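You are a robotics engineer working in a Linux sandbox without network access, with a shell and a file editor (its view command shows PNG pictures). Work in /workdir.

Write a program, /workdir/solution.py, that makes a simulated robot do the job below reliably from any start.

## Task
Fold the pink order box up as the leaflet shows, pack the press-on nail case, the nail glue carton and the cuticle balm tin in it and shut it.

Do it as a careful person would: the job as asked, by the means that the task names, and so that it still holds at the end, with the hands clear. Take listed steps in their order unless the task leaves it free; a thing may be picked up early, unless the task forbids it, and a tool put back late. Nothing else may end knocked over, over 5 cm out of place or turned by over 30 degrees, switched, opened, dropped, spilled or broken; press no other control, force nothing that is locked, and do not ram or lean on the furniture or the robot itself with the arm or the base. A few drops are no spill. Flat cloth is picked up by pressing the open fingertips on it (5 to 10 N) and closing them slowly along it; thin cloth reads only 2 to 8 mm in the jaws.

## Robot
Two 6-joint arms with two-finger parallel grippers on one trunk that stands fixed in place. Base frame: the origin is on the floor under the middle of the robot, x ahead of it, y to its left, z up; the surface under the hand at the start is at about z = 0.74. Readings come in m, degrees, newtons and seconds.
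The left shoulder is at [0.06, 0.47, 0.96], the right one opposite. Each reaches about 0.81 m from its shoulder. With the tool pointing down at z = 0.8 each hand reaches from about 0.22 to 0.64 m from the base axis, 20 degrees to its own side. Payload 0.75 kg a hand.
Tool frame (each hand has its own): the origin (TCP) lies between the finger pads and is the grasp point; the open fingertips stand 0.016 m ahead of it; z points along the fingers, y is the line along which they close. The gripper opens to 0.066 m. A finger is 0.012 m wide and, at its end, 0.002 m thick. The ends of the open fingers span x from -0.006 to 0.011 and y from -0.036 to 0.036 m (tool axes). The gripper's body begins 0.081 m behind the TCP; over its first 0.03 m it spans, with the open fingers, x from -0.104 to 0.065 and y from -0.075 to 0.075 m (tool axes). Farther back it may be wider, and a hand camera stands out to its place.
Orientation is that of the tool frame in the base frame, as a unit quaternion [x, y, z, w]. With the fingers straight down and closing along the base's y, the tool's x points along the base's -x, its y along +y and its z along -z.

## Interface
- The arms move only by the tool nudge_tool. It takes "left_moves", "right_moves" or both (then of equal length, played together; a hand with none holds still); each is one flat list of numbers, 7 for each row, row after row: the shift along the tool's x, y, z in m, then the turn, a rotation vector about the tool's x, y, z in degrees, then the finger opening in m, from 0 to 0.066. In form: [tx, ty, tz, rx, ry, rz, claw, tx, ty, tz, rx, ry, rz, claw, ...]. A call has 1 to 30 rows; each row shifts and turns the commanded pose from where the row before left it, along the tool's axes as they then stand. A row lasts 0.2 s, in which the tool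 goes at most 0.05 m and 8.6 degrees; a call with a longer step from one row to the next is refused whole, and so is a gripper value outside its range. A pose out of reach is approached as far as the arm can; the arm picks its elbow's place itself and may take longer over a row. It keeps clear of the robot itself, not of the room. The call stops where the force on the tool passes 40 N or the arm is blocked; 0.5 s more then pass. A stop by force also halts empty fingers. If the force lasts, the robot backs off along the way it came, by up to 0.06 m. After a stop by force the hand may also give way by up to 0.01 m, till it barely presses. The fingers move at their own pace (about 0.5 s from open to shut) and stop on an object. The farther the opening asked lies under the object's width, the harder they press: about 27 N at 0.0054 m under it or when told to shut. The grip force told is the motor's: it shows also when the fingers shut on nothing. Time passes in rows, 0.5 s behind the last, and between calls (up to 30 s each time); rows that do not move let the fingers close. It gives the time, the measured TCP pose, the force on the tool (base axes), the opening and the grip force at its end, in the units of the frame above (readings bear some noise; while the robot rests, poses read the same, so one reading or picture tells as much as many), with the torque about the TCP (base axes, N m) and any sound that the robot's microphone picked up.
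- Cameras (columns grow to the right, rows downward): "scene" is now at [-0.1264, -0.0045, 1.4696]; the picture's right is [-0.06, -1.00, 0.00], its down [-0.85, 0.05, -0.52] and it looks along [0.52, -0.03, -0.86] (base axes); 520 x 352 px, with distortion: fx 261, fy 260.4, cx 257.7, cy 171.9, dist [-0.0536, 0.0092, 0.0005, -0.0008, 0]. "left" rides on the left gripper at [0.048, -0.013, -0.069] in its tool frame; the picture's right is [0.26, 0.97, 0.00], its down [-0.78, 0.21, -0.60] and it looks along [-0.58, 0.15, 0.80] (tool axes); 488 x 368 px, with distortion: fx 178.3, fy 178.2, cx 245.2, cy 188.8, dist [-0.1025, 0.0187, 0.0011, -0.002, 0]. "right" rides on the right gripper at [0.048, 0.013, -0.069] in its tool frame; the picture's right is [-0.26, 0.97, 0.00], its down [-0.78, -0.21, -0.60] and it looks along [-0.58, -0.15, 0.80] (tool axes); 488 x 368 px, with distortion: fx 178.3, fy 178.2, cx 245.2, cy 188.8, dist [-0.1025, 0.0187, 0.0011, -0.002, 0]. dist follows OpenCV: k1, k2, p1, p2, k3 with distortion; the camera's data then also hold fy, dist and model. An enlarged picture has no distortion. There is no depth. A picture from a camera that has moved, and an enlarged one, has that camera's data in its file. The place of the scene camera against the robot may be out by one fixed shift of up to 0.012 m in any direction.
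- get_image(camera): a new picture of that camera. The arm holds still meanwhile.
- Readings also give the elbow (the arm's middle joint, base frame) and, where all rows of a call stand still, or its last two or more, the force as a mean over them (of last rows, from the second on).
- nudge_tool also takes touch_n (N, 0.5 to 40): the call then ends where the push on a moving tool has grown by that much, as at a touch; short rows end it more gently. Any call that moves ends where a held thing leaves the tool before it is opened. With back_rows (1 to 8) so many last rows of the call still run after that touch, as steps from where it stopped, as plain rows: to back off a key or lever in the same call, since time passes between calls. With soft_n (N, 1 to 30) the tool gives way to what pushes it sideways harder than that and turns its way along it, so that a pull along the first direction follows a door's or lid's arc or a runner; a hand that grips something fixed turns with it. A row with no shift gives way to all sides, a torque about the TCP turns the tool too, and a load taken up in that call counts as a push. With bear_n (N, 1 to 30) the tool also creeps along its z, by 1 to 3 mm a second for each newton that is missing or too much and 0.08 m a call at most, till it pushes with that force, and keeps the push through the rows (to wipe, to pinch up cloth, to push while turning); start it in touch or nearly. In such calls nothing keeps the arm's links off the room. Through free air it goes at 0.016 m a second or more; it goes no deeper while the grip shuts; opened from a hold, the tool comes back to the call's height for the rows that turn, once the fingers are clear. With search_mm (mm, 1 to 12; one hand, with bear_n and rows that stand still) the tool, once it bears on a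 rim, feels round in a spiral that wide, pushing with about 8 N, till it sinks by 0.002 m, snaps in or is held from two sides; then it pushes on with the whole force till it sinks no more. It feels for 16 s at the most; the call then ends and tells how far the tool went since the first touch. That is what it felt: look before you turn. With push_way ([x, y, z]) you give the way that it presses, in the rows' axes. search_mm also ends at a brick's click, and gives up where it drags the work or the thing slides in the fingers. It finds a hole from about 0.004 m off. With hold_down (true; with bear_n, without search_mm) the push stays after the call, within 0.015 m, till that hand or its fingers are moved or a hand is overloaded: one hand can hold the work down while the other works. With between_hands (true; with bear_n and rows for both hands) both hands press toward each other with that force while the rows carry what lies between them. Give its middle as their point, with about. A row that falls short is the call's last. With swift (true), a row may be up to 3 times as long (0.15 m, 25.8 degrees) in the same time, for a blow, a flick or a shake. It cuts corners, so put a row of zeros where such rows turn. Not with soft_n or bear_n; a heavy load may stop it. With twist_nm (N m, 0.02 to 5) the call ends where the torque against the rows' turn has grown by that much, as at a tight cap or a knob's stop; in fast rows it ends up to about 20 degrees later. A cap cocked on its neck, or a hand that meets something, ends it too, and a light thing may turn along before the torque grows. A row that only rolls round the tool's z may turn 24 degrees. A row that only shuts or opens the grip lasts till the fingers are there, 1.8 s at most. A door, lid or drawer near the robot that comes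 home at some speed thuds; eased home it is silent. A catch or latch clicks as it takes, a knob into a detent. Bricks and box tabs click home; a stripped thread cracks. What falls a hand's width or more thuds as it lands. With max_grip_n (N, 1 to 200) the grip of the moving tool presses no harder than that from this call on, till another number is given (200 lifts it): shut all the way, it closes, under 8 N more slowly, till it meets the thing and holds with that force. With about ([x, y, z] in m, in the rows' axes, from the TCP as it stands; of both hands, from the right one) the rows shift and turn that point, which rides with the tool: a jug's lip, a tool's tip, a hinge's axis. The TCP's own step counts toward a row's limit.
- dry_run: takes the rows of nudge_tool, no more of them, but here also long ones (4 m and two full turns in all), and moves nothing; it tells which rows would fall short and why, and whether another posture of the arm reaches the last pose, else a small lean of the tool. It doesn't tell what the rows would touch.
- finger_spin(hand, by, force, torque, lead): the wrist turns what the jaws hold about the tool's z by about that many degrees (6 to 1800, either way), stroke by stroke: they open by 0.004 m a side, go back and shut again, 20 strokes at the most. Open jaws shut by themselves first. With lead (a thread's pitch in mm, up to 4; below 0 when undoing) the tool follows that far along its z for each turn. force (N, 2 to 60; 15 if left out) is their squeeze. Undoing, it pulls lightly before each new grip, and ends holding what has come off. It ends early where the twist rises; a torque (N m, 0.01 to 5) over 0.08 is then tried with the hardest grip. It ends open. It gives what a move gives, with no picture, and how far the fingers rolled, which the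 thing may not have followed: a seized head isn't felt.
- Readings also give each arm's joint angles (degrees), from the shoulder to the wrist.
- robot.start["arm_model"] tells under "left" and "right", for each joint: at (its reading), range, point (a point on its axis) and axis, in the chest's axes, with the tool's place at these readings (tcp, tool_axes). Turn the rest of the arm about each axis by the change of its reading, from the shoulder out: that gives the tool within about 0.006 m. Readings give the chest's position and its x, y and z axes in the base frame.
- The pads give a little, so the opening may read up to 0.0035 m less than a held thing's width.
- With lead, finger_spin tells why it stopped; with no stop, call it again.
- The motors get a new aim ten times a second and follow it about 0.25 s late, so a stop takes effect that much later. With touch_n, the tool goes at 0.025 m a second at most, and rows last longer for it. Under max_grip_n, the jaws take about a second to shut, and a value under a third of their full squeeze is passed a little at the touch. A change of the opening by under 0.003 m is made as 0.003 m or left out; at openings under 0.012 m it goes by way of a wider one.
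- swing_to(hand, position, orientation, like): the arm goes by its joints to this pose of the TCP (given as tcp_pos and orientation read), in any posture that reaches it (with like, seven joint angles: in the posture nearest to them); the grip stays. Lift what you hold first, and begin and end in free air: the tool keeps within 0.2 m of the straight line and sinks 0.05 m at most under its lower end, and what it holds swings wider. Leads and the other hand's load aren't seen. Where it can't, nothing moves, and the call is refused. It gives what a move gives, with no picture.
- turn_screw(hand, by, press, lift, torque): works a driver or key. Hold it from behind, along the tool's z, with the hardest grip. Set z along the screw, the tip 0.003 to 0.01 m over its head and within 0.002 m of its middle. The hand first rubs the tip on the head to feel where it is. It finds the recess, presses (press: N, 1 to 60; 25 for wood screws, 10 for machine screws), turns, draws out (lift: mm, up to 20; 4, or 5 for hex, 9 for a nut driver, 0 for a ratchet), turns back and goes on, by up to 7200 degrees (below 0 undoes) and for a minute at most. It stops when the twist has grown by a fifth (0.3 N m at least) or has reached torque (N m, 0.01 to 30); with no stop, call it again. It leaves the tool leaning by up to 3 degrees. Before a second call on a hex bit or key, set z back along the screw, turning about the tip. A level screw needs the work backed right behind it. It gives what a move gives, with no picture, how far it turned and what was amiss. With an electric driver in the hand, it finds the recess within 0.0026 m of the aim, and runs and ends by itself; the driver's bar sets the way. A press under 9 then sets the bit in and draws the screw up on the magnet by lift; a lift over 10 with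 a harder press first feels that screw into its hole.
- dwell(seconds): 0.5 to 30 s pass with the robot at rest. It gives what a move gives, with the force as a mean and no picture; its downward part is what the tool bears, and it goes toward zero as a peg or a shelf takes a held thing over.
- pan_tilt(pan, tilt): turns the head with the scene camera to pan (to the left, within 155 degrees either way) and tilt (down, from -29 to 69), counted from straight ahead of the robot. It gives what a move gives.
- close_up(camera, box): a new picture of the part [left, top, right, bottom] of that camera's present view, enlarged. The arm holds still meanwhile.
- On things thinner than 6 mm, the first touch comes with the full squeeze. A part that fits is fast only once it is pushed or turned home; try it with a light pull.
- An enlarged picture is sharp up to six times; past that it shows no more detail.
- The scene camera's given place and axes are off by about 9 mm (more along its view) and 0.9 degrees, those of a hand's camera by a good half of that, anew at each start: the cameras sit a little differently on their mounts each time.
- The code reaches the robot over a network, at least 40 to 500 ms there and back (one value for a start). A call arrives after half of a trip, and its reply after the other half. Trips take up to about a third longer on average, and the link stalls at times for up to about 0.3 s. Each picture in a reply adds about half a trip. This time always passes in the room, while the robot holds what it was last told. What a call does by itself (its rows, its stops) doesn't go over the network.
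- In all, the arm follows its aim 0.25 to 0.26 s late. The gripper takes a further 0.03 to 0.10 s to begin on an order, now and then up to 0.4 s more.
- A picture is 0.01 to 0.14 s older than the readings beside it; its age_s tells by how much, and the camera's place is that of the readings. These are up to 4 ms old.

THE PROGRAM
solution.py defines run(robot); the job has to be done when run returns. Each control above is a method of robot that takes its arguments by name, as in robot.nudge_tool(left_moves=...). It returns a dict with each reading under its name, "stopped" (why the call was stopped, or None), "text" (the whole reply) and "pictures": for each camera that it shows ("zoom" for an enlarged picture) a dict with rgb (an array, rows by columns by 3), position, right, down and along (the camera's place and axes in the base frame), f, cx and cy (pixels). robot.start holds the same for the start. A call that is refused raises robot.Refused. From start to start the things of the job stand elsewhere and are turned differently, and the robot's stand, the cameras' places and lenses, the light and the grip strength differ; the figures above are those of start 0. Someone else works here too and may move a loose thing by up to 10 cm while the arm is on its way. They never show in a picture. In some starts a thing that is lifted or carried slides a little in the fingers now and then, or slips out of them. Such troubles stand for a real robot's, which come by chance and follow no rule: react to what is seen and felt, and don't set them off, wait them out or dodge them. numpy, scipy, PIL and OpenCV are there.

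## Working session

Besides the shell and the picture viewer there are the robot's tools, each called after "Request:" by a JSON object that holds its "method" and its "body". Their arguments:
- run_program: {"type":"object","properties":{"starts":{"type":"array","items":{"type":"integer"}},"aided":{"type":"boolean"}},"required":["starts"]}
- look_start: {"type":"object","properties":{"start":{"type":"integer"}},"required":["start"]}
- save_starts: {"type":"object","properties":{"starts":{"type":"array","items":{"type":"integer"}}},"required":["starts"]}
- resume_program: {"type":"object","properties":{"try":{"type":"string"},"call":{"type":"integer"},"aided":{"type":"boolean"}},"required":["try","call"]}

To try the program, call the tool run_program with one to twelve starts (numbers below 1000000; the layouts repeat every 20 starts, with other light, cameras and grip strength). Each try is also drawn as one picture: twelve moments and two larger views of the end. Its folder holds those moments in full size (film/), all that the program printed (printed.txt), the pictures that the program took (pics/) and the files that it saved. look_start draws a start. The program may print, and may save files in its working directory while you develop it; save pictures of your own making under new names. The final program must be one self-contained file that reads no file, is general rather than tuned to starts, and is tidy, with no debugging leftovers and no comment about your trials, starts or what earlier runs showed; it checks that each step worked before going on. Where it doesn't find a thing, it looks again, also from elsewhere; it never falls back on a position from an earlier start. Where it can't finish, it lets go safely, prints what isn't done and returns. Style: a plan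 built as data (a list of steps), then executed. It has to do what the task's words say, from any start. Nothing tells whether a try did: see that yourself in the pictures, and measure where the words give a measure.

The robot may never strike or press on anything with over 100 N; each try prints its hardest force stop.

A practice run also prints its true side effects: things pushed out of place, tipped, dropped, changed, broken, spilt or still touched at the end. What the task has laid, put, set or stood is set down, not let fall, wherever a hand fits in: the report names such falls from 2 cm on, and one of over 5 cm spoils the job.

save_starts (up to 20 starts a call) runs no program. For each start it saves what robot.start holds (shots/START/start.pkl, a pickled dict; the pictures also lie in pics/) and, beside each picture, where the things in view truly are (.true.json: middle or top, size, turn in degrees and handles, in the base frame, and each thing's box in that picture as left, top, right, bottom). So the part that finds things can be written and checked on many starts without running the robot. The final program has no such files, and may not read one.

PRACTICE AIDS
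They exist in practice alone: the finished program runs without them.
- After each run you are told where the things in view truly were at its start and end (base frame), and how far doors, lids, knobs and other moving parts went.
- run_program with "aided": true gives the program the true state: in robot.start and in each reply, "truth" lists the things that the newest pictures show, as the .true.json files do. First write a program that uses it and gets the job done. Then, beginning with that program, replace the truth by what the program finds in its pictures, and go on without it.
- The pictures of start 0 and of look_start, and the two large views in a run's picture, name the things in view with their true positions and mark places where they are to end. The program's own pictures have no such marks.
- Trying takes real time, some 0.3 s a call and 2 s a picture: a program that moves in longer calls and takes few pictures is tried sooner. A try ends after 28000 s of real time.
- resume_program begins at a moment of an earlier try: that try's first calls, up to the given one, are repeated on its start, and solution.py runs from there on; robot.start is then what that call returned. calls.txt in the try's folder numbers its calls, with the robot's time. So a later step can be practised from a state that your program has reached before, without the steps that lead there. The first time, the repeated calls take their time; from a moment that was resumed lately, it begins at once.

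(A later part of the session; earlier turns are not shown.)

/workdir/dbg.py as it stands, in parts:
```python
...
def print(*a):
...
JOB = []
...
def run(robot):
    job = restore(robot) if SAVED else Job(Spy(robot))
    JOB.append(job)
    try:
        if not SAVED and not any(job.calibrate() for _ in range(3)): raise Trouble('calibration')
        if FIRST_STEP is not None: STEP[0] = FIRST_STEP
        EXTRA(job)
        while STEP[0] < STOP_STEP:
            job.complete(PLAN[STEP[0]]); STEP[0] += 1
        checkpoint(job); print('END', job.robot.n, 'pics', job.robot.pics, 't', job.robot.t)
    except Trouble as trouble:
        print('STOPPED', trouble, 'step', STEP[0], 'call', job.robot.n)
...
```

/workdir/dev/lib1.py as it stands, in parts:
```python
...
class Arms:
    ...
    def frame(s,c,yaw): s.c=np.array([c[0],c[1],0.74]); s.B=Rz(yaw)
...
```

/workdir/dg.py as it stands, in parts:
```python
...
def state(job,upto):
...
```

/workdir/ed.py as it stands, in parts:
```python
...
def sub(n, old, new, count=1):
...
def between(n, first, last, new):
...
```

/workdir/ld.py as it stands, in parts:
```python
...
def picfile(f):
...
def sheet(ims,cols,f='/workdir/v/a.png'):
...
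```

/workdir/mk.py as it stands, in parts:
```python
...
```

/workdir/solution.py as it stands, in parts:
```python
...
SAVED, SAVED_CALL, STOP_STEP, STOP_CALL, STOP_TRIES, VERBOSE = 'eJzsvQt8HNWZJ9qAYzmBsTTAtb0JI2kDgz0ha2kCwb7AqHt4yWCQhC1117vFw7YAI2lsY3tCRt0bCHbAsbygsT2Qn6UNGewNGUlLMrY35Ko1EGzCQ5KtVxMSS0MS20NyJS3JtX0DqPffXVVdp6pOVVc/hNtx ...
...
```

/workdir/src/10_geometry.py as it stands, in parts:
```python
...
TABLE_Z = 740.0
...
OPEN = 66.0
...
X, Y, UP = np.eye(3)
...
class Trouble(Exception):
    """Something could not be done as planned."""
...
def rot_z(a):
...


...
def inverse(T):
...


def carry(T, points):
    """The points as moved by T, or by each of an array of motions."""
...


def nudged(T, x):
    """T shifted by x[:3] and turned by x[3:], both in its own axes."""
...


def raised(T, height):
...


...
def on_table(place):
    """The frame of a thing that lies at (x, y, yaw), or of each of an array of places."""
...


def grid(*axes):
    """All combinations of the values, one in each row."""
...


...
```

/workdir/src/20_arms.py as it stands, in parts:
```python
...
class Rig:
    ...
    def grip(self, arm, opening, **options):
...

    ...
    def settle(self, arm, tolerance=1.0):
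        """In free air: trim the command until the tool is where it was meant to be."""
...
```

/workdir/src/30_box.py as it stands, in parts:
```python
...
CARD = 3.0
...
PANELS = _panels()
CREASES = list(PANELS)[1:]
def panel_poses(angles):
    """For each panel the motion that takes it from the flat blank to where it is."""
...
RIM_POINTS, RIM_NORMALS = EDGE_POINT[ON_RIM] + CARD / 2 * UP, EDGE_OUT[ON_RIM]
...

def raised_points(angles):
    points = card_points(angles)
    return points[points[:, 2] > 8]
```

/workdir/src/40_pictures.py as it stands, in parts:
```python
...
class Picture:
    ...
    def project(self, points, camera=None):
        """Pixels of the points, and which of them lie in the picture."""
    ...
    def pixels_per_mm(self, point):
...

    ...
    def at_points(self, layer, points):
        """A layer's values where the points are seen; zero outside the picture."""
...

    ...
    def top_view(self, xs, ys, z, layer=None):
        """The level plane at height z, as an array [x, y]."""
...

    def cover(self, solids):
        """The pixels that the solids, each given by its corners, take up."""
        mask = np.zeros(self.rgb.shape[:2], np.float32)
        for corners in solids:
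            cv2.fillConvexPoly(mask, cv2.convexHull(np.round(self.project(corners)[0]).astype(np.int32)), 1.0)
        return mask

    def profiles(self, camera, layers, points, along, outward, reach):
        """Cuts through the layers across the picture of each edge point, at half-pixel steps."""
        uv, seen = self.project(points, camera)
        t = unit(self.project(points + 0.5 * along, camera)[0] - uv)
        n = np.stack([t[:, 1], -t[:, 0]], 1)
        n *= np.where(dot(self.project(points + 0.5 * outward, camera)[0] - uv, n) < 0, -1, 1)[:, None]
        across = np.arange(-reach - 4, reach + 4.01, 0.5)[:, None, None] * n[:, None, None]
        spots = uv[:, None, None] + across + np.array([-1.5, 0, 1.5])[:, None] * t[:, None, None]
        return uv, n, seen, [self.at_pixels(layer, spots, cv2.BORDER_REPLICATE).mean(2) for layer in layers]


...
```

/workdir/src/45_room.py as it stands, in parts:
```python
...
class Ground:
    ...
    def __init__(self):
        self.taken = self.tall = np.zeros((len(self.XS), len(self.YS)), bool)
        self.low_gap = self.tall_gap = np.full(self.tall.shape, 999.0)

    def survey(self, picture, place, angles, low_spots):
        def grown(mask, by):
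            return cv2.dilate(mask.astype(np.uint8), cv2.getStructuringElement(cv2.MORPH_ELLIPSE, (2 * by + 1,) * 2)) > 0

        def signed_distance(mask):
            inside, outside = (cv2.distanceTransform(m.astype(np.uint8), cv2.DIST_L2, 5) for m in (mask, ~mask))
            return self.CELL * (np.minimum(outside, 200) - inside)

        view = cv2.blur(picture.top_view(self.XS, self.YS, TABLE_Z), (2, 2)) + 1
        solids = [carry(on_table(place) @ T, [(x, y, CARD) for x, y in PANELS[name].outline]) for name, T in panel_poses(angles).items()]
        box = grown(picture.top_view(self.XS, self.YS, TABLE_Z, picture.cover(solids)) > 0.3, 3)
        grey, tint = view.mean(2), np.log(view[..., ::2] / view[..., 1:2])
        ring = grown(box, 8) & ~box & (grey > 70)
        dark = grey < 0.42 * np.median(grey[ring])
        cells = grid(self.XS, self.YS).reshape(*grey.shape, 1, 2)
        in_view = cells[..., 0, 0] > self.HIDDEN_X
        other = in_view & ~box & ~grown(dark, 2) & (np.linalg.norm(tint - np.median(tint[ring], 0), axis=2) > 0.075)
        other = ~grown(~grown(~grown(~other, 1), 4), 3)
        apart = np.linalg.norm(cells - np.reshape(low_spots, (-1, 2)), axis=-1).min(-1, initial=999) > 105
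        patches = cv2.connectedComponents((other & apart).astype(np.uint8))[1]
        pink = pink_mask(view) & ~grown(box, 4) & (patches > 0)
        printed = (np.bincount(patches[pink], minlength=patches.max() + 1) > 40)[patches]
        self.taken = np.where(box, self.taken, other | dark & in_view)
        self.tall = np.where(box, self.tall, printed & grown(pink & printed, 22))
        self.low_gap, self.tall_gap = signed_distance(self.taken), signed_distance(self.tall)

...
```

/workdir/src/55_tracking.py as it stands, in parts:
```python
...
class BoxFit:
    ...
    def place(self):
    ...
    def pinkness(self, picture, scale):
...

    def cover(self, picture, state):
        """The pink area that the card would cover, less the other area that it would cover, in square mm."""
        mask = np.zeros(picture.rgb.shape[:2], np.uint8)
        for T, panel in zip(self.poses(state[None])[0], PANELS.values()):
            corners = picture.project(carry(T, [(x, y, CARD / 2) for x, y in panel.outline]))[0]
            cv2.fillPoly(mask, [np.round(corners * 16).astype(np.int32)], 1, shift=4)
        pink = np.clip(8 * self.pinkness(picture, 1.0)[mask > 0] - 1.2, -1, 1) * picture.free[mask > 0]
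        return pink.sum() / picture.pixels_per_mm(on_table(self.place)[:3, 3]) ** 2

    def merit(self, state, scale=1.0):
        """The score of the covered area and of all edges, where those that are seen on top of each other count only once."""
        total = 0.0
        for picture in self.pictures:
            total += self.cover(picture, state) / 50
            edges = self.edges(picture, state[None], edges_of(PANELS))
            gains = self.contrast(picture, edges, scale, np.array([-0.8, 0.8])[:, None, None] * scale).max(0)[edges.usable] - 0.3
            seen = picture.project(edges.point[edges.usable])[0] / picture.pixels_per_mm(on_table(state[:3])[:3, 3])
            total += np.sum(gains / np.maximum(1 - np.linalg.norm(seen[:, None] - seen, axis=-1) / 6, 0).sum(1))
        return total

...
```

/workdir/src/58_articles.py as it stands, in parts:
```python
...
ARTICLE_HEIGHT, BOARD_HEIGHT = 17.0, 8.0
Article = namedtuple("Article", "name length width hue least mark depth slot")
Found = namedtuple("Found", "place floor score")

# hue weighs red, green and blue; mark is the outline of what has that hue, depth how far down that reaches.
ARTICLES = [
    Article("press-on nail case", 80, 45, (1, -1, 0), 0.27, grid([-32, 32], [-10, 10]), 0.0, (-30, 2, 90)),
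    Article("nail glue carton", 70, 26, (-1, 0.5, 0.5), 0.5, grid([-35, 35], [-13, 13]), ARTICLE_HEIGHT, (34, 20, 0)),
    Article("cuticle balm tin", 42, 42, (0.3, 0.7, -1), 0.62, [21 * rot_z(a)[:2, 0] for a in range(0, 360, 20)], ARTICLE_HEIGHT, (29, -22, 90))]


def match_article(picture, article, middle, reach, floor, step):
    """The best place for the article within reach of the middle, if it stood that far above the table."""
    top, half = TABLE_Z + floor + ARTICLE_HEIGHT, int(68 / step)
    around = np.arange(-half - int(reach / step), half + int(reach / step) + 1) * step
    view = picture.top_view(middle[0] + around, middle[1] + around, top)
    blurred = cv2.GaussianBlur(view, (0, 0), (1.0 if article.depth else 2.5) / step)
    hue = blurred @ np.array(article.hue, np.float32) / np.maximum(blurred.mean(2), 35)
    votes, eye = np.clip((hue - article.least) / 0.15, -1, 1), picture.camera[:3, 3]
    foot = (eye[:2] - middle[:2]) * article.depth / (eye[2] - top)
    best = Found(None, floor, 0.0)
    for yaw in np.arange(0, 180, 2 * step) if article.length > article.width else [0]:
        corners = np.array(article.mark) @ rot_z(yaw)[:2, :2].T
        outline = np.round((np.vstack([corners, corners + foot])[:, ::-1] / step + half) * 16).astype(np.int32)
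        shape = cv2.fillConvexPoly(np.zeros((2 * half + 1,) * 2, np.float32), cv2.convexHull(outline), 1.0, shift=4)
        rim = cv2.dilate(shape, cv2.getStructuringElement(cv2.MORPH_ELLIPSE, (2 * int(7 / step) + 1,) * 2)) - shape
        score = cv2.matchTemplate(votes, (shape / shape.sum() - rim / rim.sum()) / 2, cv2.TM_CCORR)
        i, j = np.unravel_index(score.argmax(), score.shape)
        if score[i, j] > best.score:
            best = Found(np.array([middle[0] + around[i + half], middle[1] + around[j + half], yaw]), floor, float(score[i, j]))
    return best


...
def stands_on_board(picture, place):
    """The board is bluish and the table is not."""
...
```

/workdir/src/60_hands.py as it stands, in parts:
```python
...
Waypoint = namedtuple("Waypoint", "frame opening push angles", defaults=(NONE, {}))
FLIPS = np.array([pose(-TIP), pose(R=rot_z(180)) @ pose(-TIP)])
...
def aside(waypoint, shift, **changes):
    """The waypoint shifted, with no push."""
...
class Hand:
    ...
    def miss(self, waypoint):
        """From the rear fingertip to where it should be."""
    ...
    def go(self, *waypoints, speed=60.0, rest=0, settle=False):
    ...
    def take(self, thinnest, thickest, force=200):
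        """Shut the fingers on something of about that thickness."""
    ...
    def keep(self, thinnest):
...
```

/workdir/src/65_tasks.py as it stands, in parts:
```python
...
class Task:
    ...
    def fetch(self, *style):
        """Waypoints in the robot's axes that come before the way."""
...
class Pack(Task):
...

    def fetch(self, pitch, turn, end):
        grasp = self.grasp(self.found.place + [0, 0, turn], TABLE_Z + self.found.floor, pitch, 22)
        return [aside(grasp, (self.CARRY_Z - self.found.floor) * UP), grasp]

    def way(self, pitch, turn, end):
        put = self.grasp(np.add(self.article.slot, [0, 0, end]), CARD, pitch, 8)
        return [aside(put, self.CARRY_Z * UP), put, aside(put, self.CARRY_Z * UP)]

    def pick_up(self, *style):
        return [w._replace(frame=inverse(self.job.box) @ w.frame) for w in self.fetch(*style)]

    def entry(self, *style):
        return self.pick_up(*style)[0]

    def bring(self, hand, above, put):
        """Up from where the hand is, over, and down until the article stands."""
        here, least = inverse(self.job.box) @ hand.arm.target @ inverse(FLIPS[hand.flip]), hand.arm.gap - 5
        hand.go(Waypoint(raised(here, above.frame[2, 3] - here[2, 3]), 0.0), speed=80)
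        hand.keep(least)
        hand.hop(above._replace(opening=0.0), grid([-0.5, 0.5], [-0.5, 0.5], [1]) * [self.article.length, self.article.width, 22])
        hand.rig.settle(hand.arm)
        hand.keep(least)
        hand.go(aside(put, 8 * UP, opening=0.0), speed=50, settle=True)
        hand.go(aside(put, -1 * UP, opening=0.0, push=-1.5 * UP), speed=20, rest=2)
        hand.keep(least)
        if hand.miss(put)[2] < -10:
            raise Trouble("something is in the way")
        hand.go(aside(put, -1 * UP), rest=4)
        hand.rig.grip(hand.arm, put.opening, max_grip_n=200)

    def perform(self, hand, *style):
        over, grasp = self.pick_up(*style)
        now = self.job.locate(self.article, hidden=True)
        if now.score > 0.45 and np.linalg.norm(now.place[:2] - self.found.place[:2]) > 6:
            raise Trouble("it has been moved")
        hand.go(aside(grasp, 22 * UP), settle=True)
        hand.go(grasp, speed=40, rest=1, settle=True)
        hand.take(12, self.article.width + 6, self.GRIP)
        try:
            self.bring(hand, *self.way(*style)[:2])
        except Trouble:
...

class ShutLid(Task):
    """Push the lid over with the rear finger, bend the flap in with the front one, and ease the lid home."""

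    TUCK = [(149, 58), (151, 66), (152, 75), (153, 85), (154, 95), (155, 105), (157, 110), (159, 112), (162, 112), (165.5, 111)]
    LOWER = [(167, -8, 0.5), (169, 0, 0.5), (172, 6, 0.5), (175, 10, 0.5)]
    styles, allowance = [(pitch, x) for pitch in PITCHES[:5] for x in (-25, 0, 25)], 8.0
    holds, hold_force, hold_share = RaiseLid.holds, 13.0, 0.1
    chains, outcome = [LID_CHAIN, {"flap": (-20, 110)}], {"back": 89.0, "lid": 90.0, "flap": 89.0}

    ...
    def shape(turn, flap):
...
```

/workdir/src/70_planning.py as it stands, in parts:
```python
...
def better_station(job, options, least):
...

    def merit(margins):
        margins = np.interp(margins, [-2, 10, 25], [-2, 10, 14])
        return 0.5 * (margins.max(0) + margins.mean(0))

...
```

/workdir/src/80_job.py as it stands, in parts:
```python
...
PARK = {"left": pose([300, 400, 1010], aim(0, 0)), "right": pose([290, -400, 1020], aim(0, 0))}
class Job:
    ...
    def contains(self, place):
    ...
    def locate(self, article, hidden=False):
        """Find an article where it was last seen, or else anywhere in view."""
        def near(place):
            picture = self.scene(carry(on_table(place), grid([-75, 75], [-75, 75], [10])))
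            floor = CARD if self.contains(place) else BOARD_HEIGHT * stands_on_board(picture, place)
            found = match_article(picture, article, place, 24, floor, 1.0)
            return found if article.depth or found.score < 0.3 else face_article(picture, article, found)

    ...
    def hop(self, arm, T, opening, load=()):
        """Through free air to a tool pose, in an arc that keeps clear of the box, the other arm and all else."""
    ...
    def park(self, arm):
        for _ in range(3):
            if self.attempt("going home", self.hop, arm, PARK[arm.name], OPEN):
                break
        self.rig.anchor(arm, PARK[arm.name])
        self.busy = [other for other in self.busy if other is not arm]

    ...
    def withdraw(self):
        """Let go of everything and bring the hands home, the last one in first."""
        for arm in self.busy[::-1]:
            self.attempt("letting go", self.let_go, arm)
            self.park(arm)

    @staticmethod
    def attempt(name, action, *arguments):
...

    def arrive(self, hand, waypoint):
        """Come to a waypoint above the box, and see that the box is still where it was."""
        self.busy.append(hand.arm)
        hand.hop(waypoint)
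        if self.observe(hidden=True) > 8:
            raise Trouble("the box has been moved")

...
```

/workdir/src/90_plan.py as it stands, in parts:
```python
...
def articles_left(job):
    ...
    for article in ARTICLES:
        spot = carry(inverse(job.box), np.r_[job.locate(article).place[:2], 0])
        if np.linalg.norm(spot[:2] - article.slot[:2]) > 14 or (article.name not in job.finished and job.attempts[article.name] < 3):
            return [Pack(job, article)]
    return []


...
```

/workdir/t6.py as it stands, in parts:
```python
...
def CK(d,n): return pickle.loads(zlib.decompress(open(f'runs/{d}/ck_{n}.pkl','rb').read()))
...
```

View /workdir/v/m.png

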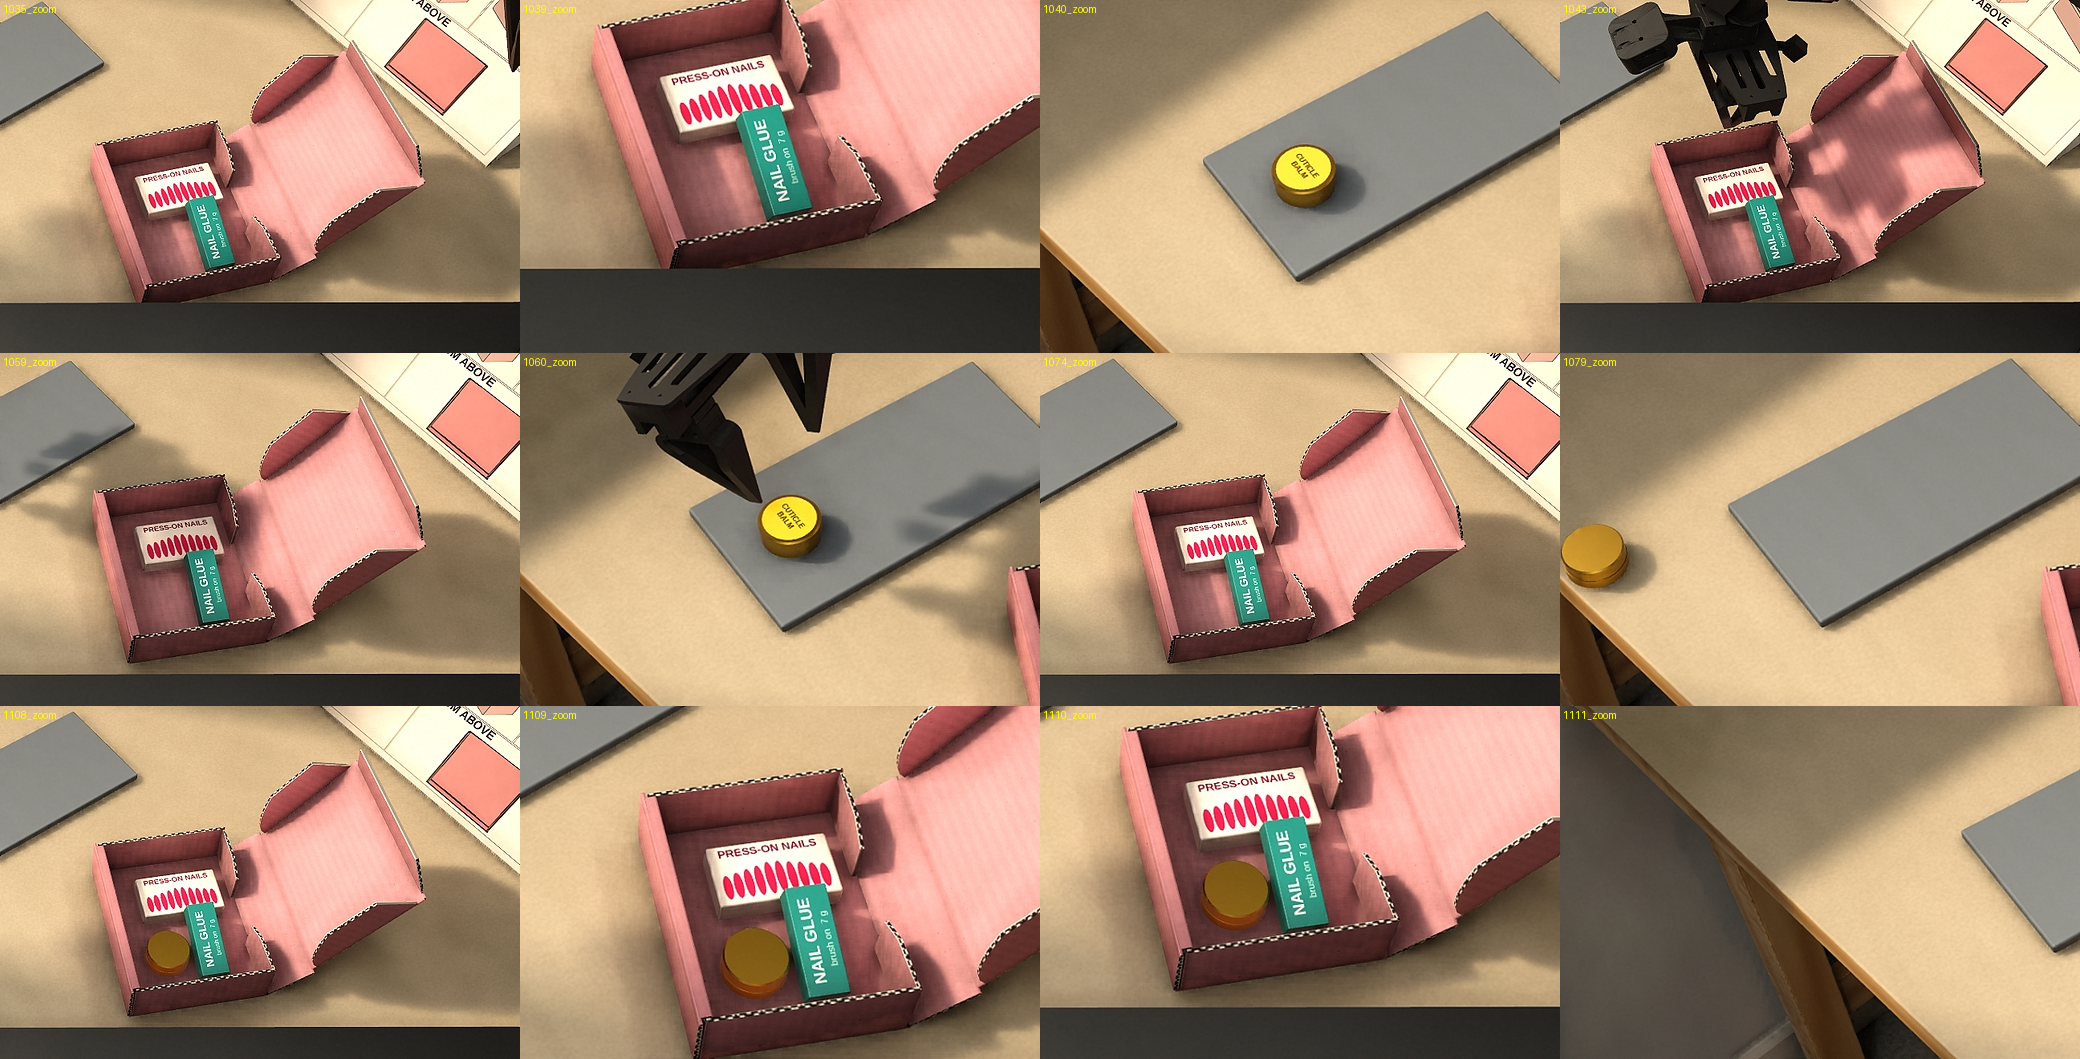

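```bash
cd /workdir && cat > t9.py <<'E'
from t6 import *
seen=set()
for d in sorted(glob.glob('runs/*_start*'))[::-1]:
    n=d.split('start')[1]; cks=sorted(int(f.split('_')[-1][:-4]) for f in glob.glob(d+'/ck_*.pkl'))
    if n in seen or not cks or cks[0]>90: continue
    try:
        s=CK(d[5:],cks[0]); f=[f for f in sorted(glob.glob(d+'/pics/0[5-9]?_scene.png'))][0]; p=picfile(f); p.camera=nudged(p.given,s['scene_fix'])
    except Exception as e: continue
    seen.add(n); out=[]
    def bl(P): r,_,b=p.at_points(p.rgb.astype(np.float32),P[None])[0].T+1; return np.log(b/r)
    P=carry(on_table(s['place']),RIM_POINTS+35*RIM_NORMALS); P=P[P[:,0]>240]; t=bl(P); T=np.median(t)
    for k,v in s['found'].items():
        b=bl(carry(on_table(v[0]),[52*rot_z(a)[:,0] for a in range(0,360,10)])); out.append('%.2f(%d,%.2f)'%(np.percentile(b,70)-T,stands_on_board(p,v[0]),np.mean(b>T+0.17)))
    P=grid(np.arange(250,420,10),np.arange(-450,-330,10),[TABLE_Z])
    print(n,'table %.2f'%T,'p90 %.2f'%(np.percentile(bl(P),90)-T),*out)
E
python3 t9.py
```

```text
48 table -0.43 p90 0.01 0.38(0,0.83) 0.39(0,0.89) 0.38(0,0.89)
47 table -0.21 p90 -0.00 0.40(1,0.75) 0.40(1,0.89) 0.39(1,0.81)
46 table -0.19 p90 0.01 0.39(1,0.69) 0.39(1,0.89) 0.38(1,0.78)
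43 table -0.25 p90 0.00 0.39(1,0.72) 0.40(1,0.89) 0.39(1,0.81)
59 table -0.28 p90 1.01 0.43(1,0.72) 0.44(1,0.86) 0.43(1,0.83)
26 table -0.26 p90 0.01 0.40(1,0.75) 0.40(1,0.92) 0.40(1,0.89)
24 table -0.26 p90 0.01 0.41(1,0.72) 0.41(1,0.89) 0.38(1,0.81)
23 table -0.13 p90 0.01 0.41(1,0.67) 0.42(1,0.89) 0.40(1,0.81)
39 table -0.31 p90 0.98 0.39(1,0.72) 0.40(1,0.86) 0.40(1,0.86)
22 table -0.23 p90 0.00 0.46(1,0.72) 0.46(1,0.89) 0.44(1,0.81)
21 table -0.14 p90 0.02 0.42(1,0.69) 0.44(1,0.89) 0.40(1,0.83)
20 table -0.36 p90 0.01 0.40(1,0.69) 0.41(1,0.86) 0.40(1,0.81)
3 table -0.19 p90 0.00 0.39(1,0.72) 0.40(1,0.92) 0.39(1,0.81)
19 table -0.17 p90 0.95 0.39(1,0.69) 0.38(1,0.86) 0.38(1,0.81)
1 table -0.22 p90 0.00 0.38(1,0.72) 0.38(1,0.92) 0.38(1,0.83)
0 table -0.25 p90 0.01 0.40(1,0.75) 0.40(1,0.89) 0.39(1,0.81)
9 table -0.24 p90 0.04
8 table -0.28 p90 0.02
7 table -0.27 p90 0.01
6 table -0.24 p90 0.03
4 table -0.27 p90 0.01
2 table -0.13 p90 0.00
5 table -0.25 p90 0.00
```

```bash
cd /workdir && cat > e.py <<'E'
from ed import *
between('58','def stands_on_board(picture, place):','    return np.mean(blue > 0.98 * red) > 0.4\n','''def stands_on_board(picture, place, table_tint):
    """The board is bluer than the table."""
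    ring = carry(on_table(place), [52 * rot_z(a)[:, 0] for a in range(0, 360, 10)])
    red, _, blue = picture.at_points(picture.rgb.astype(np.float32), ring[None])[0].T + 1
    return np.mean(np.log(blue / red) > table_tint[1] - table_tint[0] + 0.2) > 0.4
''')
E
cat ed.py; python3 e.py; tail -8 src/58_articles.py
```

```text
"""tiny edit helper: from ed import *; sub('65', old, new)"""
import glob
def sub(n, old, new, count=1):
    f = glob.glob(f'/workdir/src/{n}_*.py')[0] if n.isdigit() else n; s = open(f).read()
    assert s.count(old) >= 1 and (count == 0 or s.count(old) == count), (f, s.count(old), old[:60])
    open(f, 'w').write(s.replace(old, new))
def between(n, first, last, new):
    f = glob.glob(f'/workdir/src/{n}_*.py')[0] if n.isdigit() else n; s = open(f).read()
    a = s.index(first); b = s.index(last, a) if last else len(s)
    open(f, 'w').write(s[:a] + new + s[b:])


def stands_on_board(picture, place, table_tint):
    """The board is bluer than the table."""
    ring = carry(on_table(place), [52 * rot_z(a)[:, 0] for a in range(0, 360, 10)])
    red, _, blue = picture.at_points(picture.rgb.astype(np.float32), ring[None])[0].T + 1
    return np.mean(np.log(blue / red) > table_tint[1] - table_tint[0] + 0.2) > 0.4
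    return np.mean(blue > 0.98 * red) > 0.4
```

```bash
cd /workdir && cat > e.py <<'E'
from ed import *
sub('58','    return np.mean(blue > 0.98 * red) > 0.4\n','')
sub('58','"name length width hue least mark depth slot")','"name length width hue least mark depth slot entry")')
between('58','# hue weighs red','def match_article','''# hue weighs red, green and blue; mark is the outline of what has that hue, depth how far down that reaches.
# An article is lowered at its entry, where it has most room, and then moved to its slot, clear of wings and flap.
ARTICLES = [
    Article("press-on nail case", 80, 45, (1, -1, 0), 0.27, grid([-32, 32], [-10, 10]), 0.0, (-31, 2, 90), (-31, 2, 90)),
    Article("nail glue carton", 70, 26, (-1, 0.5, 0.5), 0.5, grid([-35, 35], [-13, 13]), ARTICLE_HEIGHT, (30, 21, 0), (36, 21, 0)),
    Article("cuticle balm tin", 42, 42, (0.3, 0.7, -1), 0.62, [21 * rot_z(a)[:2, 0] for a in range(0, 360, 20)], ARTICLE_HEIGHT,
            (30, -19, 90), (30, -25, 90))]


''')
sub('45','''        self.low_gap = self.tall_gap = np.full(self.tall.shape, 999.0)
''','''        self.low_gap = self.tall_gap = np.full(self.tall.shape, 999.0)
        self.tint = np.zeros(2)
''')
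sub('45','''        other = in_view & ~box & ~grown(dark, 2) & (np.linalg.norm(tint - np.median(tint[ring], 0), axis=2) > 0.075)
''','''        self.tint = np.median(tint[ring], 0)
        other = in_view & ~box & ~grown(dark, 2) & (np.linalg.norm(tint - self.tint, axis=2) > 0.075)
''')
sub('80','stands_on_board(picture, place)','stands_on_board(picture, place, self.ground.tint)')
sub('80','''            self.attempt("letting go", self.let_go, arm)
            self.park(arm)
''','''            self.insist("letting go", self.let_go, arm)
            self.park(arm)
''')
sub('80','''        for _ in range(3):
            if self.attempt("going home", self.hop, arm, PARK[arm.name], OPEN):
                break
''','''        self.insist("going home", self.hop, arm, PARK[arm.name], OPEN)
''')
sub('80','''    def arrive(self''','''    def insist(self, name, action, *arguments):
        return any(self.attempt(name, action, *arguments) for _ in range(3))

    def arrive(self''')
between('65','''    def fetch(self, pitch, turn, end):''','''class ShutLid''','''    def fetch(self, pitch, turn, end):
        play = 12 if self.job.contains(self.found.place) else 22
        grasp = self.grasp(self.found.place + [0, 0, turn], TABLE_Z + self.found.floor, pitch, play)
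        return [aside(grasp, (self.CARRY_Z - self.found.floor) * UP), grasp]

    def way(self, pitch, turn, end):
        entry, put = (self.grasp(np.add(place, [0, 0, end]), CARD, pitch, 8) for place in (self.article.entry, self.article.slot))
        return [aside(entry, self.CARRY_Z * UP), aside(entry, 8 * UP), put, aside(put, self.CARRY_Z * UP)]

    def pick_up(self, *style):
        return [w._replace(frame=inverse(self.job.box) @ w.frame) for w in self.fetch(*style)]

    def entry(self, *style):
        return self.pick_up(*style)[0]

    @staticmethod
    def descend(hand, waypoint, tolerance):
        hand.go(waypoint, speed=40, rest=2)
        if hand.miss(waypoint._replace(opening=hand.arm.gap))[2] < -tolerance:
            raise Trouble("something is in the way")

    def bring(self, hand, above, low, put):
        """Up from where the hand is, over, and down until the article stands."""
        here, least = inverse(self.job.box) @ hand.arm.target @ inverse(FLIPS[hand.flip]), hand.arm.gap - 5
        hand.go(Waypoint(raised(here, above.frame[2, 3] - here[2, 3]), 0.0), speed=80)
        hand.keep(least)
        hand.hop(above._replace(opening=0.0), grid([-0.5, 0.5], [-0.5, 0.5], [1]) * [self.article.length, self.article.width, 22])
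        hand.rig.settle(hand.arm)
        hand.keep(least)
        self.descend(hand, low._replace(opening=0.0), 7)
        hand.go(aside(put, 6 * UP, opening=0.0), speed=20, settle=True)
        hand.keep(least)
        self.descend(hand, aside(put, -1 * UP, opening=0.0, push=-1.5 * UP), 10)
        hand.go(aside(put, -1 * UP), rest=4)
        hand.rig.grip(hand.arm, put.opening, max_grip_n=200)

    def perform(self, hand, *style):
        over, grasp = self.pick_up(*style)
        now = self.job.locate(self.article, hidden=True)
        if now.score > 0.45 and np.linalg.norm(now.place[:2] - self.found.place[:2]) > 6:
            raise Trouble("it has been moved")
        hand.go(aside(grasp, 22 * UP), settle=True)
        self.descend(hand, grasp, 6)
        hand.rig.settle(hand.arm)
        hand.take(12, self.article.width + 6, self.GRIP)
        try:
            self.bring(hand, *self.way(*style)[:3])
        except Trouble:
            if hand.arm.gap > 12:
                self.bring(hand, over, aside(grasp, 8 * UP), grasp)
            raise


''')
sub('90','article.slot[:2]) > 14','article.slot[:2]) > 11')
E
python3 e.py; python3 mk.py from=108_start48:903 v=1 steps=7; grep -n "tint" dbg.py; sed -n 1,20p src/10_geometry.py
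```

```text
2426 lines
"""Folds the pink order box as its leaflet shows, packs the three articles and shuts it.

The flat blank first serves to calibrate arms and cameras. Then the steps of PLAN, at the end of this file, are
taken in their order. Each step tells from the measured state of the box which tasks are left. For a task one hand
holds the box down and the other works on it; the box is moved first where they could not reach.

Lengths are in millimetres, angles in degrees and forces in newtons; only the calls to the robot use metres.
The box's axes: x to its right, y from the front wall to the lid, z up from the table.
"""
import itertools
import re
from collections import Counter, namedtuple

import cv2
import numpy as np
from scipy.optimize import least_squares
from scipy.spatial.transform import Rotation

TABLE_Z = 740.0
PLATE_X, PLATE_TOP = 180.0, 836.0
```

```bash
cd /workdir && cat > e.py <<'E'
from ed import *
sub('65','hand.miss(waypoint._replace(opening=hand.arm.gap))[2]','hand.miss(waypoint)[2]')
sub('dbg.py',"    JOB.append(job)\n","    JOB.append(job)\n    if SAVED and not job.ground.tint.any(): job.survey()\n")
E
python3 e.py; python3 mk.py from=108_start48:903 v=1 steps=7; export OMP_NUM_THREADS=1; (python3 tp.py 0 1 2 3 4 > o1.txt 2>&1 &) ; (python3 tp.py 5 6 7 8 9 19 > o2.txt 2>&1 &)
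```

```text
2427 lines
```

Request:
{"method": "resume_program", "body": {"try": "108_start48", "call": 903, "aided": true}}

```text
start 48: the program ran to its end; ended at 2189 s after 118 calls; force stops 0; side effects: none; picture: runs/111_start48/film.png
truly, at the start (base frame, m): pink order box middle [0.333, -0.131, 0.741], turned -126.0 degrees; press-on nail case middle [0.542, -0.033, 0.756], turned -145.0 degrees; pink order box inside top [0.334, -0.132, 0.743], turned -126.0 degrees; nail glue carton middle [0.496, 0.032, 0.756], turned -145.0 degrees; cuticle balm tin middle [0.452, 0.093, 0.756], turned -145.0 degrees; pink order box left front ear middle [0.321, 0.009, 0.741], turned to -0.0 degrees (shut 90.0, open 0.0); pink order box left side middle [0.395, -0.046, 0.741], turned to -0.0 degrees (shut 90.0, open 0.0); order board middle [0.496, 0.032, 0.744], turned -145.0 degrees; pink order box right back ear middle [0.343, -0.268, 0.741], turned to 0.0 degrees (shut 90.0, open 0.0); pink order box back wall middle [0.405, -0.184, 0.741], turned to -0.0 degrees (shut 90.0, open 0.0); pink order box wall top middle [0.239, -0.061, 0.741], turned to -0.0 degrees (shut 90.0, open 0.0); pink order box inner wall middle [0.217, -0.045, 0.741], turned to 0.0 degrees (shut 90.0, open 0.0); pink order box front wall middle [0.26, -0.077, 0.741], turned to -0.0 degrees (shut 90.0, open 0.0); pink order box right side middle [0.27, -0.215, 0.741], turned to -0.0 degrees (shut 90.0, open 0.0); pink order box right lid wing middle [0.42, -0.312, 0.741], turned to 0.0 degrees (shut 90.0, open 0.0); pink order box lid middle [0.474, -0.235, 0.741], turned to -0.0 degrees (shut 90.0, open 0.0)
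truly, at the end (base frame, m): pink order box middle [0.337, -0.128, 0.741], turned -171.0 degrees; press-on nail case middle [0.368, -0.129, 0.751], turned 99.0 degrees; pink order box inside top [0.337, -0.13, 0.743], turned -171.0 degrees; nail glue carton middle [0.309, -0.154, 0.751], turned 9.0 degrees; cuticle balm tin middle [0.306, -0.115, 0.752], turned -106.0 degrees; pink order box lid flap middle [0.362, -0.295, 0.889], turned to 55.8 degrees (shut 90.0, open 0.0); pink order box right lid wing middle [0.28, -0.265, 0.834], turned to 88.9 degrees (shut 90.0, open 0.0); pink order box lid middle [0.358, -0.266, 0.821], turned to 14.9 degrees (shut 90.0, open 0.0); pink order box left lid wing middle [0.432, -0.242, 0.834], turned to 89.6 degrees (shut 90.0, open 0.0); pink order box right back ear middle [0.293, -0.199, 0.764], turned to 91.0 degrees (shut 90.0, open 0.0); pink order box back wall middle [0.35, -0.212, 0.756], turned to 39.2 degrees (shut 90.0, open 0.0); pink order box left back ear middle [0.401, -0.182, 0.765], turned to 90.3 degrees (shut 90.0, open 0.0); pink order box right side middle [0.257, -0.141, 0.765], turned to 91.3 degrees (shut 90.0, open 0.0); order box leaflet middle [0.602, -0.457, 0.873], turned -147.0 degrees; pink order box left side middle [0.417, -0.116, 0.765], turned to 90.5 degrees (shut 90.0, open 0.0); pink order box wall top middle [0.328, -0.066, 0.789], turned to 87.5 degrees (shut 90.0, open 0.0)
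truly, parts that move: pink order box left front ear turns from 90 (shut) to 0 (open) degrees: -0 at the start, -69.5 to 158 on the way, 89.6 at the end; pink order box left side turns from 90 (shut) to 0 (open) degrees: -0 at the start, -0 to 157.9 on the way, 90.5 at the end; pink order box right back ear turns from 90 (shut) to 0 (open) degrees: 0 at the start, -65.3 to 157.7 on the way, 91 at the end; pink order box back wall turns from 90 (shut) to 0 (open) degrees: -0 at the start, -0.4 to 84.9 on the way, 39.2 at the end; pink order box wall top turns from 90 (shut) to 0 (open) degrees: -0 at the start, -0.2 to 99.7 on the way, 87.5 at the end; pink order box inner wall turns from 90 (shut) to 0 (open) degrees: 0 at the start, 0 to 108.9 on the way, 91.6 at the end; pink order box front wall turns from 90 (shut) to 0 (open) degrees: -0 at the start, -2.6 to 91.4 on the way, 89.4 at the end; pink order box right side turns from 90 (shut) to 0 (open) degrees: -0 at the start, -0 to 156.6 on the way, 91.3 at the end
  pnc [533. -32.  35.] in box [-256.8  -73.6] fl 8.0 sc 0.80
@905 t0 press-on nail case: R(-22, 0, 0)0 m16 cpu 0
  D [-5.9 -0.1  0.2]
  see 908 [0.92] mv 0 err [ 0.  0. -0.] 
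  pnc [534. -32.  35.] in box [-257.2  -73.7] fl 8.0 sc 0.80 err [-1.9  0.2] yaw 0 z 16
   take 44.5
  see 933 [0.94] mv 1 err [ 0.  -0.1  0.1] 
  pnc [ 329. -159.  103.] in box [-29.2   5.3] fl 3.0 sc 0.63 err [-0.7 -0.5] yaw 1 z 11
  ngc [490.  32.  34.] in box [-228.1 -145.9] fl 8.0 sc 0.78 err [ 0.6 -0.6] yaw -1 z 16
@937 t2052 nail glue carton: R(-30, 0, 0)1 m17 cpu 0
  see 940 [0.9] mv 0 err [ 0.  -0.   0.1] 
  ngc [487.  30.  36.] in box [-224.7 -144.4] fl 8.0 sc 0.58 err [-2.4 -2.6] yaw 1 z 16
   take 25.3
  see 964 [0.9] mv 0 err [ 0.1 -0.1  0.1] 
  pnc [ 330. -159.  101.] in box [-29.5   4.8] fl 3.0 sc 0.63 err [-0.6  0.1] yaw -1 z 11
  ngc [ 277. -188.   10.] in box [28.2 21.6] fl 3.0 sc 0.63 err [3.8 0.2] yaw -3 z 11
  cbt [445.  93.   0.] in box [-197.8 -215.4] fl 8.0 sc 0.83 err [-1.2 -0.5] yaw -35 z 16
@969 t2106 move R [ 300. -161. -167.] > [ 332. -129. -171.] > [ 332. -129. -171.] cpu 5
  see 972 [0.88] mv 0 err [ 0.3 -0.1  0.1] 
   take 2.1
  see 984 [0.89] mv 0 err [-0.6 -0.2 -0.1] 
@969 t2139 cuticle balm tin: L(22, 60, 180)1 m22 cpu 6
  see 987 [0.91] mv 0 err [-0.7 -0.4 -0.2] 
  cbt [445.  93.   0.] in box [-145.3 -201.6] fl 8.0 sc 0.83 err [-1.2 -0.5] yaw -35 z 16
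   take 40.7
  see 1012 [0.86] mv 0 err [-0.7 -0.2 -0.1] 
  pnc [ 361. -128.   98.] in box [-29.    4.6] fl 3.0 sc 0.62 err [-0.9  0.6] yaw -1 z 11
  ngc [ 308. -154.    6.] in box [27.5 22. ] fl 3.0 sc 0.60 err [4.9 0. ] yaw -3 z 11
  cbt [ 300. -115.    0.] in box [ 29.4 -17.7] fl 3.0 sc 0.87 err [0.1 0.1] yaw -74 z 12
END 1021 pics 32 t 2187.1
```

```bash
cd /workdir && cat o1.txt o2.txt | cut -c1-700; cat > e.py <<'E'
from ed import *
sub('30','''def raised_points(angles):''','''def panel_corners(place, angles):
    """The outline of each panel, the floor's first, in the robot's axes."""
    return [carry(on_table(place) @ T, [(x, y, CARD / 2) for x, y in PANELS[name].outline]) for name, T in panel_poses(angles).items()]


def raised_points(angles):''')
sub('45','''        solids = [carry(on_table(place) @ T, [(x, y, CARD) for x, y in PANELS[name].outline]) for name, T in panel_poses(angles).items()]
        box = grown(picture.top_view(self.XS, self.YS, TABLE_Z, picture.cover(solids)) > 0.3, 3)
''','''        box = grown(picture.top_view(self.XS, self.YS, TABLE_Z, picture.cover(panel_corners(place, angles))) > 0.3, 3)
''')
between('40','    def cover(self, solids):','    def profiles','''    def cover(self, outlines):
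        """The pixels that lie within any of the outlines."""
        mask = np.zeros(self.rgb.shape[:2], np.float32)
        for corners in outlines:
            cv2.fillPoly(mask, [np.round(16 * self.project(corners)[0]).astype(np.int32)], 1.0, shift=4)
        return mask

''')
between('55','    def cover(self, picture, state):','    def merit','''    def pink_area(self, picture, state):
        """The pink area that the card would cover, less the other area that it would cover, in square mm."""
        covered = picture.cover(panel_corners(state[:3], dict(zip(CREASES, state[3:])))) > 0
        pink = np.clip(8 * self.pinkness(picture, 1.0)[covered] - 1.2, -1, 1) * picture.free[covered]
        return pink.sum() / picture.pixels_per_mm(on_table(self.place)[:3, 3]) ** 2

''')
sub('55','self.cover(picture, state) / 50','self.pink_area(picture, state) / 50')
sub('58','''def match_article(picture, article, middle, reach, floor, step):
    """The best place for the article within reach of the middle, if it stood that far above the table."""''','''def match_article(picture, article, middle, reach, floor, step, walls=()):
    """The best place for the article within reach of the middle, if it stood that far above the table.

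    The walls may hide a part of it."""''')
sub('58','''    view = picture.top_view(middle[0] + around, middle[1] + around, top)
''','''    view, hidden = (picture.top_view(middle[0] + around, middle[1] + around, top, layer) for layer in (None, picture.cover(walls)))
''')
sub('58','np.clip((hue - article.least) / 0.15, -1, 1)','np.clip((hue - article.least) / 0.15, hidden - 1, 1)')
sub('80','match_article(picture, article, place, 24, floor, 1.0)','match_article(picture, article, place, 24, floor, 1.0, panel_corners(self.place, self.angles)[1:])')
E
python3 e.py; grep -n "cover(" src/*.py | cut -c1-150; cat > t10.py <<'E'
from t6 import *
for d,n,pics in (('111_start48',1021,None),):
    s=CK(d,n)
    for f in sorted(glob.glob(f'runs/{d}/pics/*zoom.png'),key=lambda f:int(f.split('/')[-1].split('_')[0]))[-5:]:
        p=picfile(f); p.camera=nudged(p.given,s['scene_fix']); out=[]
        for a in ARTICLES:
            for w in ((),panel_corners(s['place'],s['angles'])[1:]):
                r=match_article(p,a,s['found'][a.name][0],24,CARD,1.0,w); out.append(f'{r.place} {r.score:.2f}' if r.score>0.3 else '-')
        print(f[-13:],*out)
E
python3 t10.py
```

```text
0: [ 335.1 -199.2 -127.7] | rse:R0m11 >>r[367,-151,-128] lse:L24m16 ls:L24m15 rs:R8m16 | lbe:R0m21 rbe:R0m21 rfe:R0m14 >>r[367,-215,-196] lfe:R0m22 | >>r[351,-167,-176] fe:L0m19 fw:L8m15 STOP there is no place where the hands could work on the inner wall
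1: [ 304.8 -130.7 -151.6] | lse:L24m16 ls:L16m20 >>r[321,-131,-124] rse:R24m19 >>l[369,-83,-128] rs:R8m18 | rbe:R0m21 rfe:R0m14 >>l[337,-99,-140] lbe:R0m22 lfe:L0m11 | fe:L-24m13 >>r[337,-163,-168] fw:L24m18 >>r[321,-99,-164] iw:L-8m7 | le:R0m16 ol:R0m22 bw:R0m18 | lw:R27m10 >>r[321,-99,-152] rw:R27m16 | f:R0m14 | pnc:R-30m15 ngc:R-30m16 cbt:L12m8 | >>r[321,-67,-164] l:R-16m12
2: [ 328.5 -139.1 -164.7] | lse:R-16m15 ls:R-16m17 >>r[345,-107,-137] rse:R24m19 >>r[361,-107,-117] rs:R8m18 | lbe:R0m8 rbe:R0m19 lfe:L0m9 rfe:R0m9 | >>r[377,-75,-129] fe:L-24m22 >>r[361,-91,-141] fw:L-24m14 >>r[345,-91,-161] iw:L-8m7 | le:R0m19 ol:R-8m15 bw:R-16m18 | rw:R27m10 >>r[313,-155,-165] lw:R27m12 | f:R8m12 | pnc:R-30m15 ngc:R-30m14 >>r[345,-123,-161] cbt:L22m22 | >>r[361,-123,-165] l:R16m12
3: [ 327.3 -120.5 -139.6] | lse:L24m20 ls:L8m16 >>r[327,-136,-120] rse:R24m19 >>r[359,-136,-116] rs:R8m17 | lbe:R0m22 rbe:R0m17 rfe:R0m8 >>r[311,-104,-144] lfe:L0m11 | >>r[343,-104,-156] fe:L0m22 fw:L-24m16 >>r[343,-88,-160] iw:L-8m7 | le:R0m16 ol:R0m22 bw:R0m16 | rw:R27m11 >>r[343,-88,-172] lw:R27m10 | f:R-8m16 | pnc:R-30m15 ngc:R-30m17 cbt:L12m22 | l:R-16m12
4: [ 334.2 -138.6 -153.8] | lse:R-24m13 ls:R-16m21 >>r[350,-91,-134] rse:R24m19 >>r[366,-123,-122] rs:R8m19 | lbe:R0m16 rbe:R0m20 rfe:R0m14 >>r[318,-59,-150] lfe:L0m22 | fe:L-24m16 >>r[350,-75,-154] fw:L-24m16 >>r[350,-75,-158] iw:L-8m7 | le:R0m19 ol:R0m22 bw:R0m16 | rw:R27m16 >>r[350,-91,-170] lw:R27m10 | f:R-8m16 | pnc:R-30m15 ngc:R-30m16 cbt:L12m20 | l:R-16m12
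5: [ 321.  -138.8 -146.2] | lse:L24m13 ls:L16m17 >>r[321,-123,-118] rse:R24m19 >>r[369,-123,-114] rs:R8m19 | lbe:R0m9 rbe:R0m19 rfe:R0m9 >>r[337,-107,-118] lfe:L0m15 | >>r[353,-91,-138] fe:L-24m22 >>r[337,-139,-158] fw:L-16m15 >>r[321,-107,-162] iw:L-8m7 | le:R0m16 ol:R0m22 bw:R0m16 | >>r[369,-107,-198] lw:R27m10 rw:R27m10 | f:R0m16 | pnc:R-30m10 ngc:R-30m11 cbt:L22m16 | >>r[369,-123,-202] l:R16m12
6: [ 313.  -147.7 -137.4] | lse:L24m20 ls:L16m20 >>r[313,-132,-117] rse:R24m19 >>r[377,-116,-113] rs:R8m19 | rbe:R0m19 rfe:R0m11 >>r[313,-100,-117] lbe:R0m14 lfe:L0m20 | >>r[345,-100,-145] fe:L-16m22 fw:L-24m11 >>r[329,-84,-165] iw:L-8m7 | le:R0m17 ol:R0m22 bw:R0m18 | >>r[361,-100,-193] lw:R27m10 rw:R27m10 | f:R0m18 | pnc:R-22m16 ngc:R-22m17 cbt:L22m22 | >>r[361,-100,-181] l:R-16m12
7: [ 297.7 -139.5 -127.7] | lse:L16m22 ls:L16m19 >>r[314,-140,-124] rse:R24m19 >>r[362,-108,-128] rs:R8m18 | lbe:R0m16 rbe:R0m20 rfe:R0m14 >>r[330,-188,-188] lfe:R0m18 | fe:L16m20 fw:L8m14 >>r[314,-108,-168] iw:L-8m7 | le:R0m22 ol:R0m22 bw:R0m16 | lw:R27m10 >>r[314,-108,-148] rw:R27m16 | f:R0m17 | pnc:R-22m16 ngc:R-22m11 cbt:R-22m14 | >>r[314,-108,-168] l:R-16m12
8: [ 324.3 -129.3 -126.5] | lse:L16m20 ls:L16m18 rse:R24m16 >>r[372,-129,-122] rs:R8m19 | lbe:R0m16 rbe:R0m20 rfe:R0m14 >>r[308,-113,-142] lfe:L0m10 | >>r[308,-113,-154] fe:L-24m22 >>r[340,-145,-166] fw:L24m18 >>r[324,-97,-162] iw:L-8m7 | le:R0m16 ol:R0m22 bw:R0m18 | >>r[340,-65,-182] lw:R27m10 rw:R27m10 | f:R8m19 | pnc:R-30m15 ngc:R-30m11 cbt:L0m19 | l:R-16m12
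9: [ 306.9 -147.1 -138.4] | lse:L24m21 ls:L16m20 >>r[323,-131,-126] rse:R24m19 >>r[387,-147,-130] rs:R16m20 | lbe:R0m22 rbe:R0m22 rfe:R0m14 >>r[339,-99,-118] lfe:L0m15 | >>r[387,-115,-138] fe:L0m22 fw:L-24m15 >>r[323,-99,-166] iw:L-8m7 | le:R0m21 ol:R0m22 bw:R0m16 | lw:R27m10 >>r[323,-99,-154] rw:R27m16 | f:R-8m16 | pnc:R-22m16 ngc:R-30m17 cbt:L12m10 | >>r[323,-99,-166] l:R-16m12
19: [ 357.6   97.8 -106.8] | lse:L0m22 ls:L8m17 rse:R0m13 rs:R-8m17 | lbe:L0m15 rfe:L0m11 >>l[374,66,-135] rbe:R0m22 lfe:L0m22 | fe:L-8m16 fw:L-24m12 >>l[374,66,-155] iw:L-8m7 | le:R0m22 ol:R-16m22 bw:R-16m19 | rw:R27m9 >>l[278,114,-95] lw:L27m16 | >>l[310,82,-75] f:L16m22 | pnc:L0m16 ngc:L0m16 cbt:L0m22 | >>l[326,82,-39] l:L16m6
src/40_pictures.py:64:    def cover(self, outlines):
src/45_room.py:75:        box = grown(picture.top_view(self.XS, self.YS, TABLE_Z, picture.cover(panel_corners(place, angles))) > 0.3, 3)
src/55_tracking.py:92:        covered = picture.cover(panel_corners(state[:3], dict(zip(CREASES, state[3:])))) > 0
src/58_articles.py:22:    view, hidden = (picture.top_view(middle[0] + around, middle[1] + around, top, layer) for layer in (None, picture.cover(walls
1079_zoom.png [ 368.1 -127.2  100. ] 0.61 [ 368.1 -127.2  100. ] 0.61 [ 309. -154.    6.] 0.59 [ 316. -155.    8.] 0.53 [ 301. -116.    0.] 0.87 [ 301. -116.    0.] 0.87
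1080_zoom.png [ 368.1 -127.2  100. ] 0.62 [ 368.1 -127.2  100. ] 0.62 [ 309. -154.    6.] 0.59 [ 316. -155.    8.] 0.53 [ 301. -116.    0.] 0.87 [ 301. -116.    0.] 0.87
1082_zoom.png [ 368.1 -127.2  100. ] 0.61 [ 368.1 -127.2  100. ] 0.61 [ 309. -154.    6.] 0.59 [ 303. -154.    6.] 0.53 [ 300. -115.    0.] 0.87 [ 301. -115.    0.] 0.87
1083_zoom.png - - - - - -
1085_zoom.png [ 368.1 -127.2  100. ] 0.61 [ 368.1 -127.2  100. ] 0.61 [ 309. -154.    6.] 0.59 [ 316. -154.    8.] 0.53 [ 300. -115.    0.] 0.87 [ 301. -116.    0.] 0.87
```

```bash
cd /workdir && cat > t10.py <<'E'
from t6 import *
d='111_start48'; s=CK(d,1021); p=picfile(f'runs/{d}/pics/1085_zoom.png'); p.camera=nudged(p.given,s['scene_fix'])
m=p.cover(panel_corners(s['place'],s['angles'])[1:]); a=np.arange(-100,100,0.33)
v=p.top_view(305+a,-154+a,760); h=p.top_view(305+a,-154+a,760,m); print(h.shape,h.max())
A=ARTICLES[1]; hue=v@np.array(A.hue,np.float32)/np.maximum(v.mean(2),35); votes=np.clip((hue-A.least)/0.15,h-1,1)
sheet([v[::-1,::-1],np.dstack([127+120*votes]*3)[::-1,::-1]],2)
E
python3 t10.py
```

```text
(607, 607) 1.0
```

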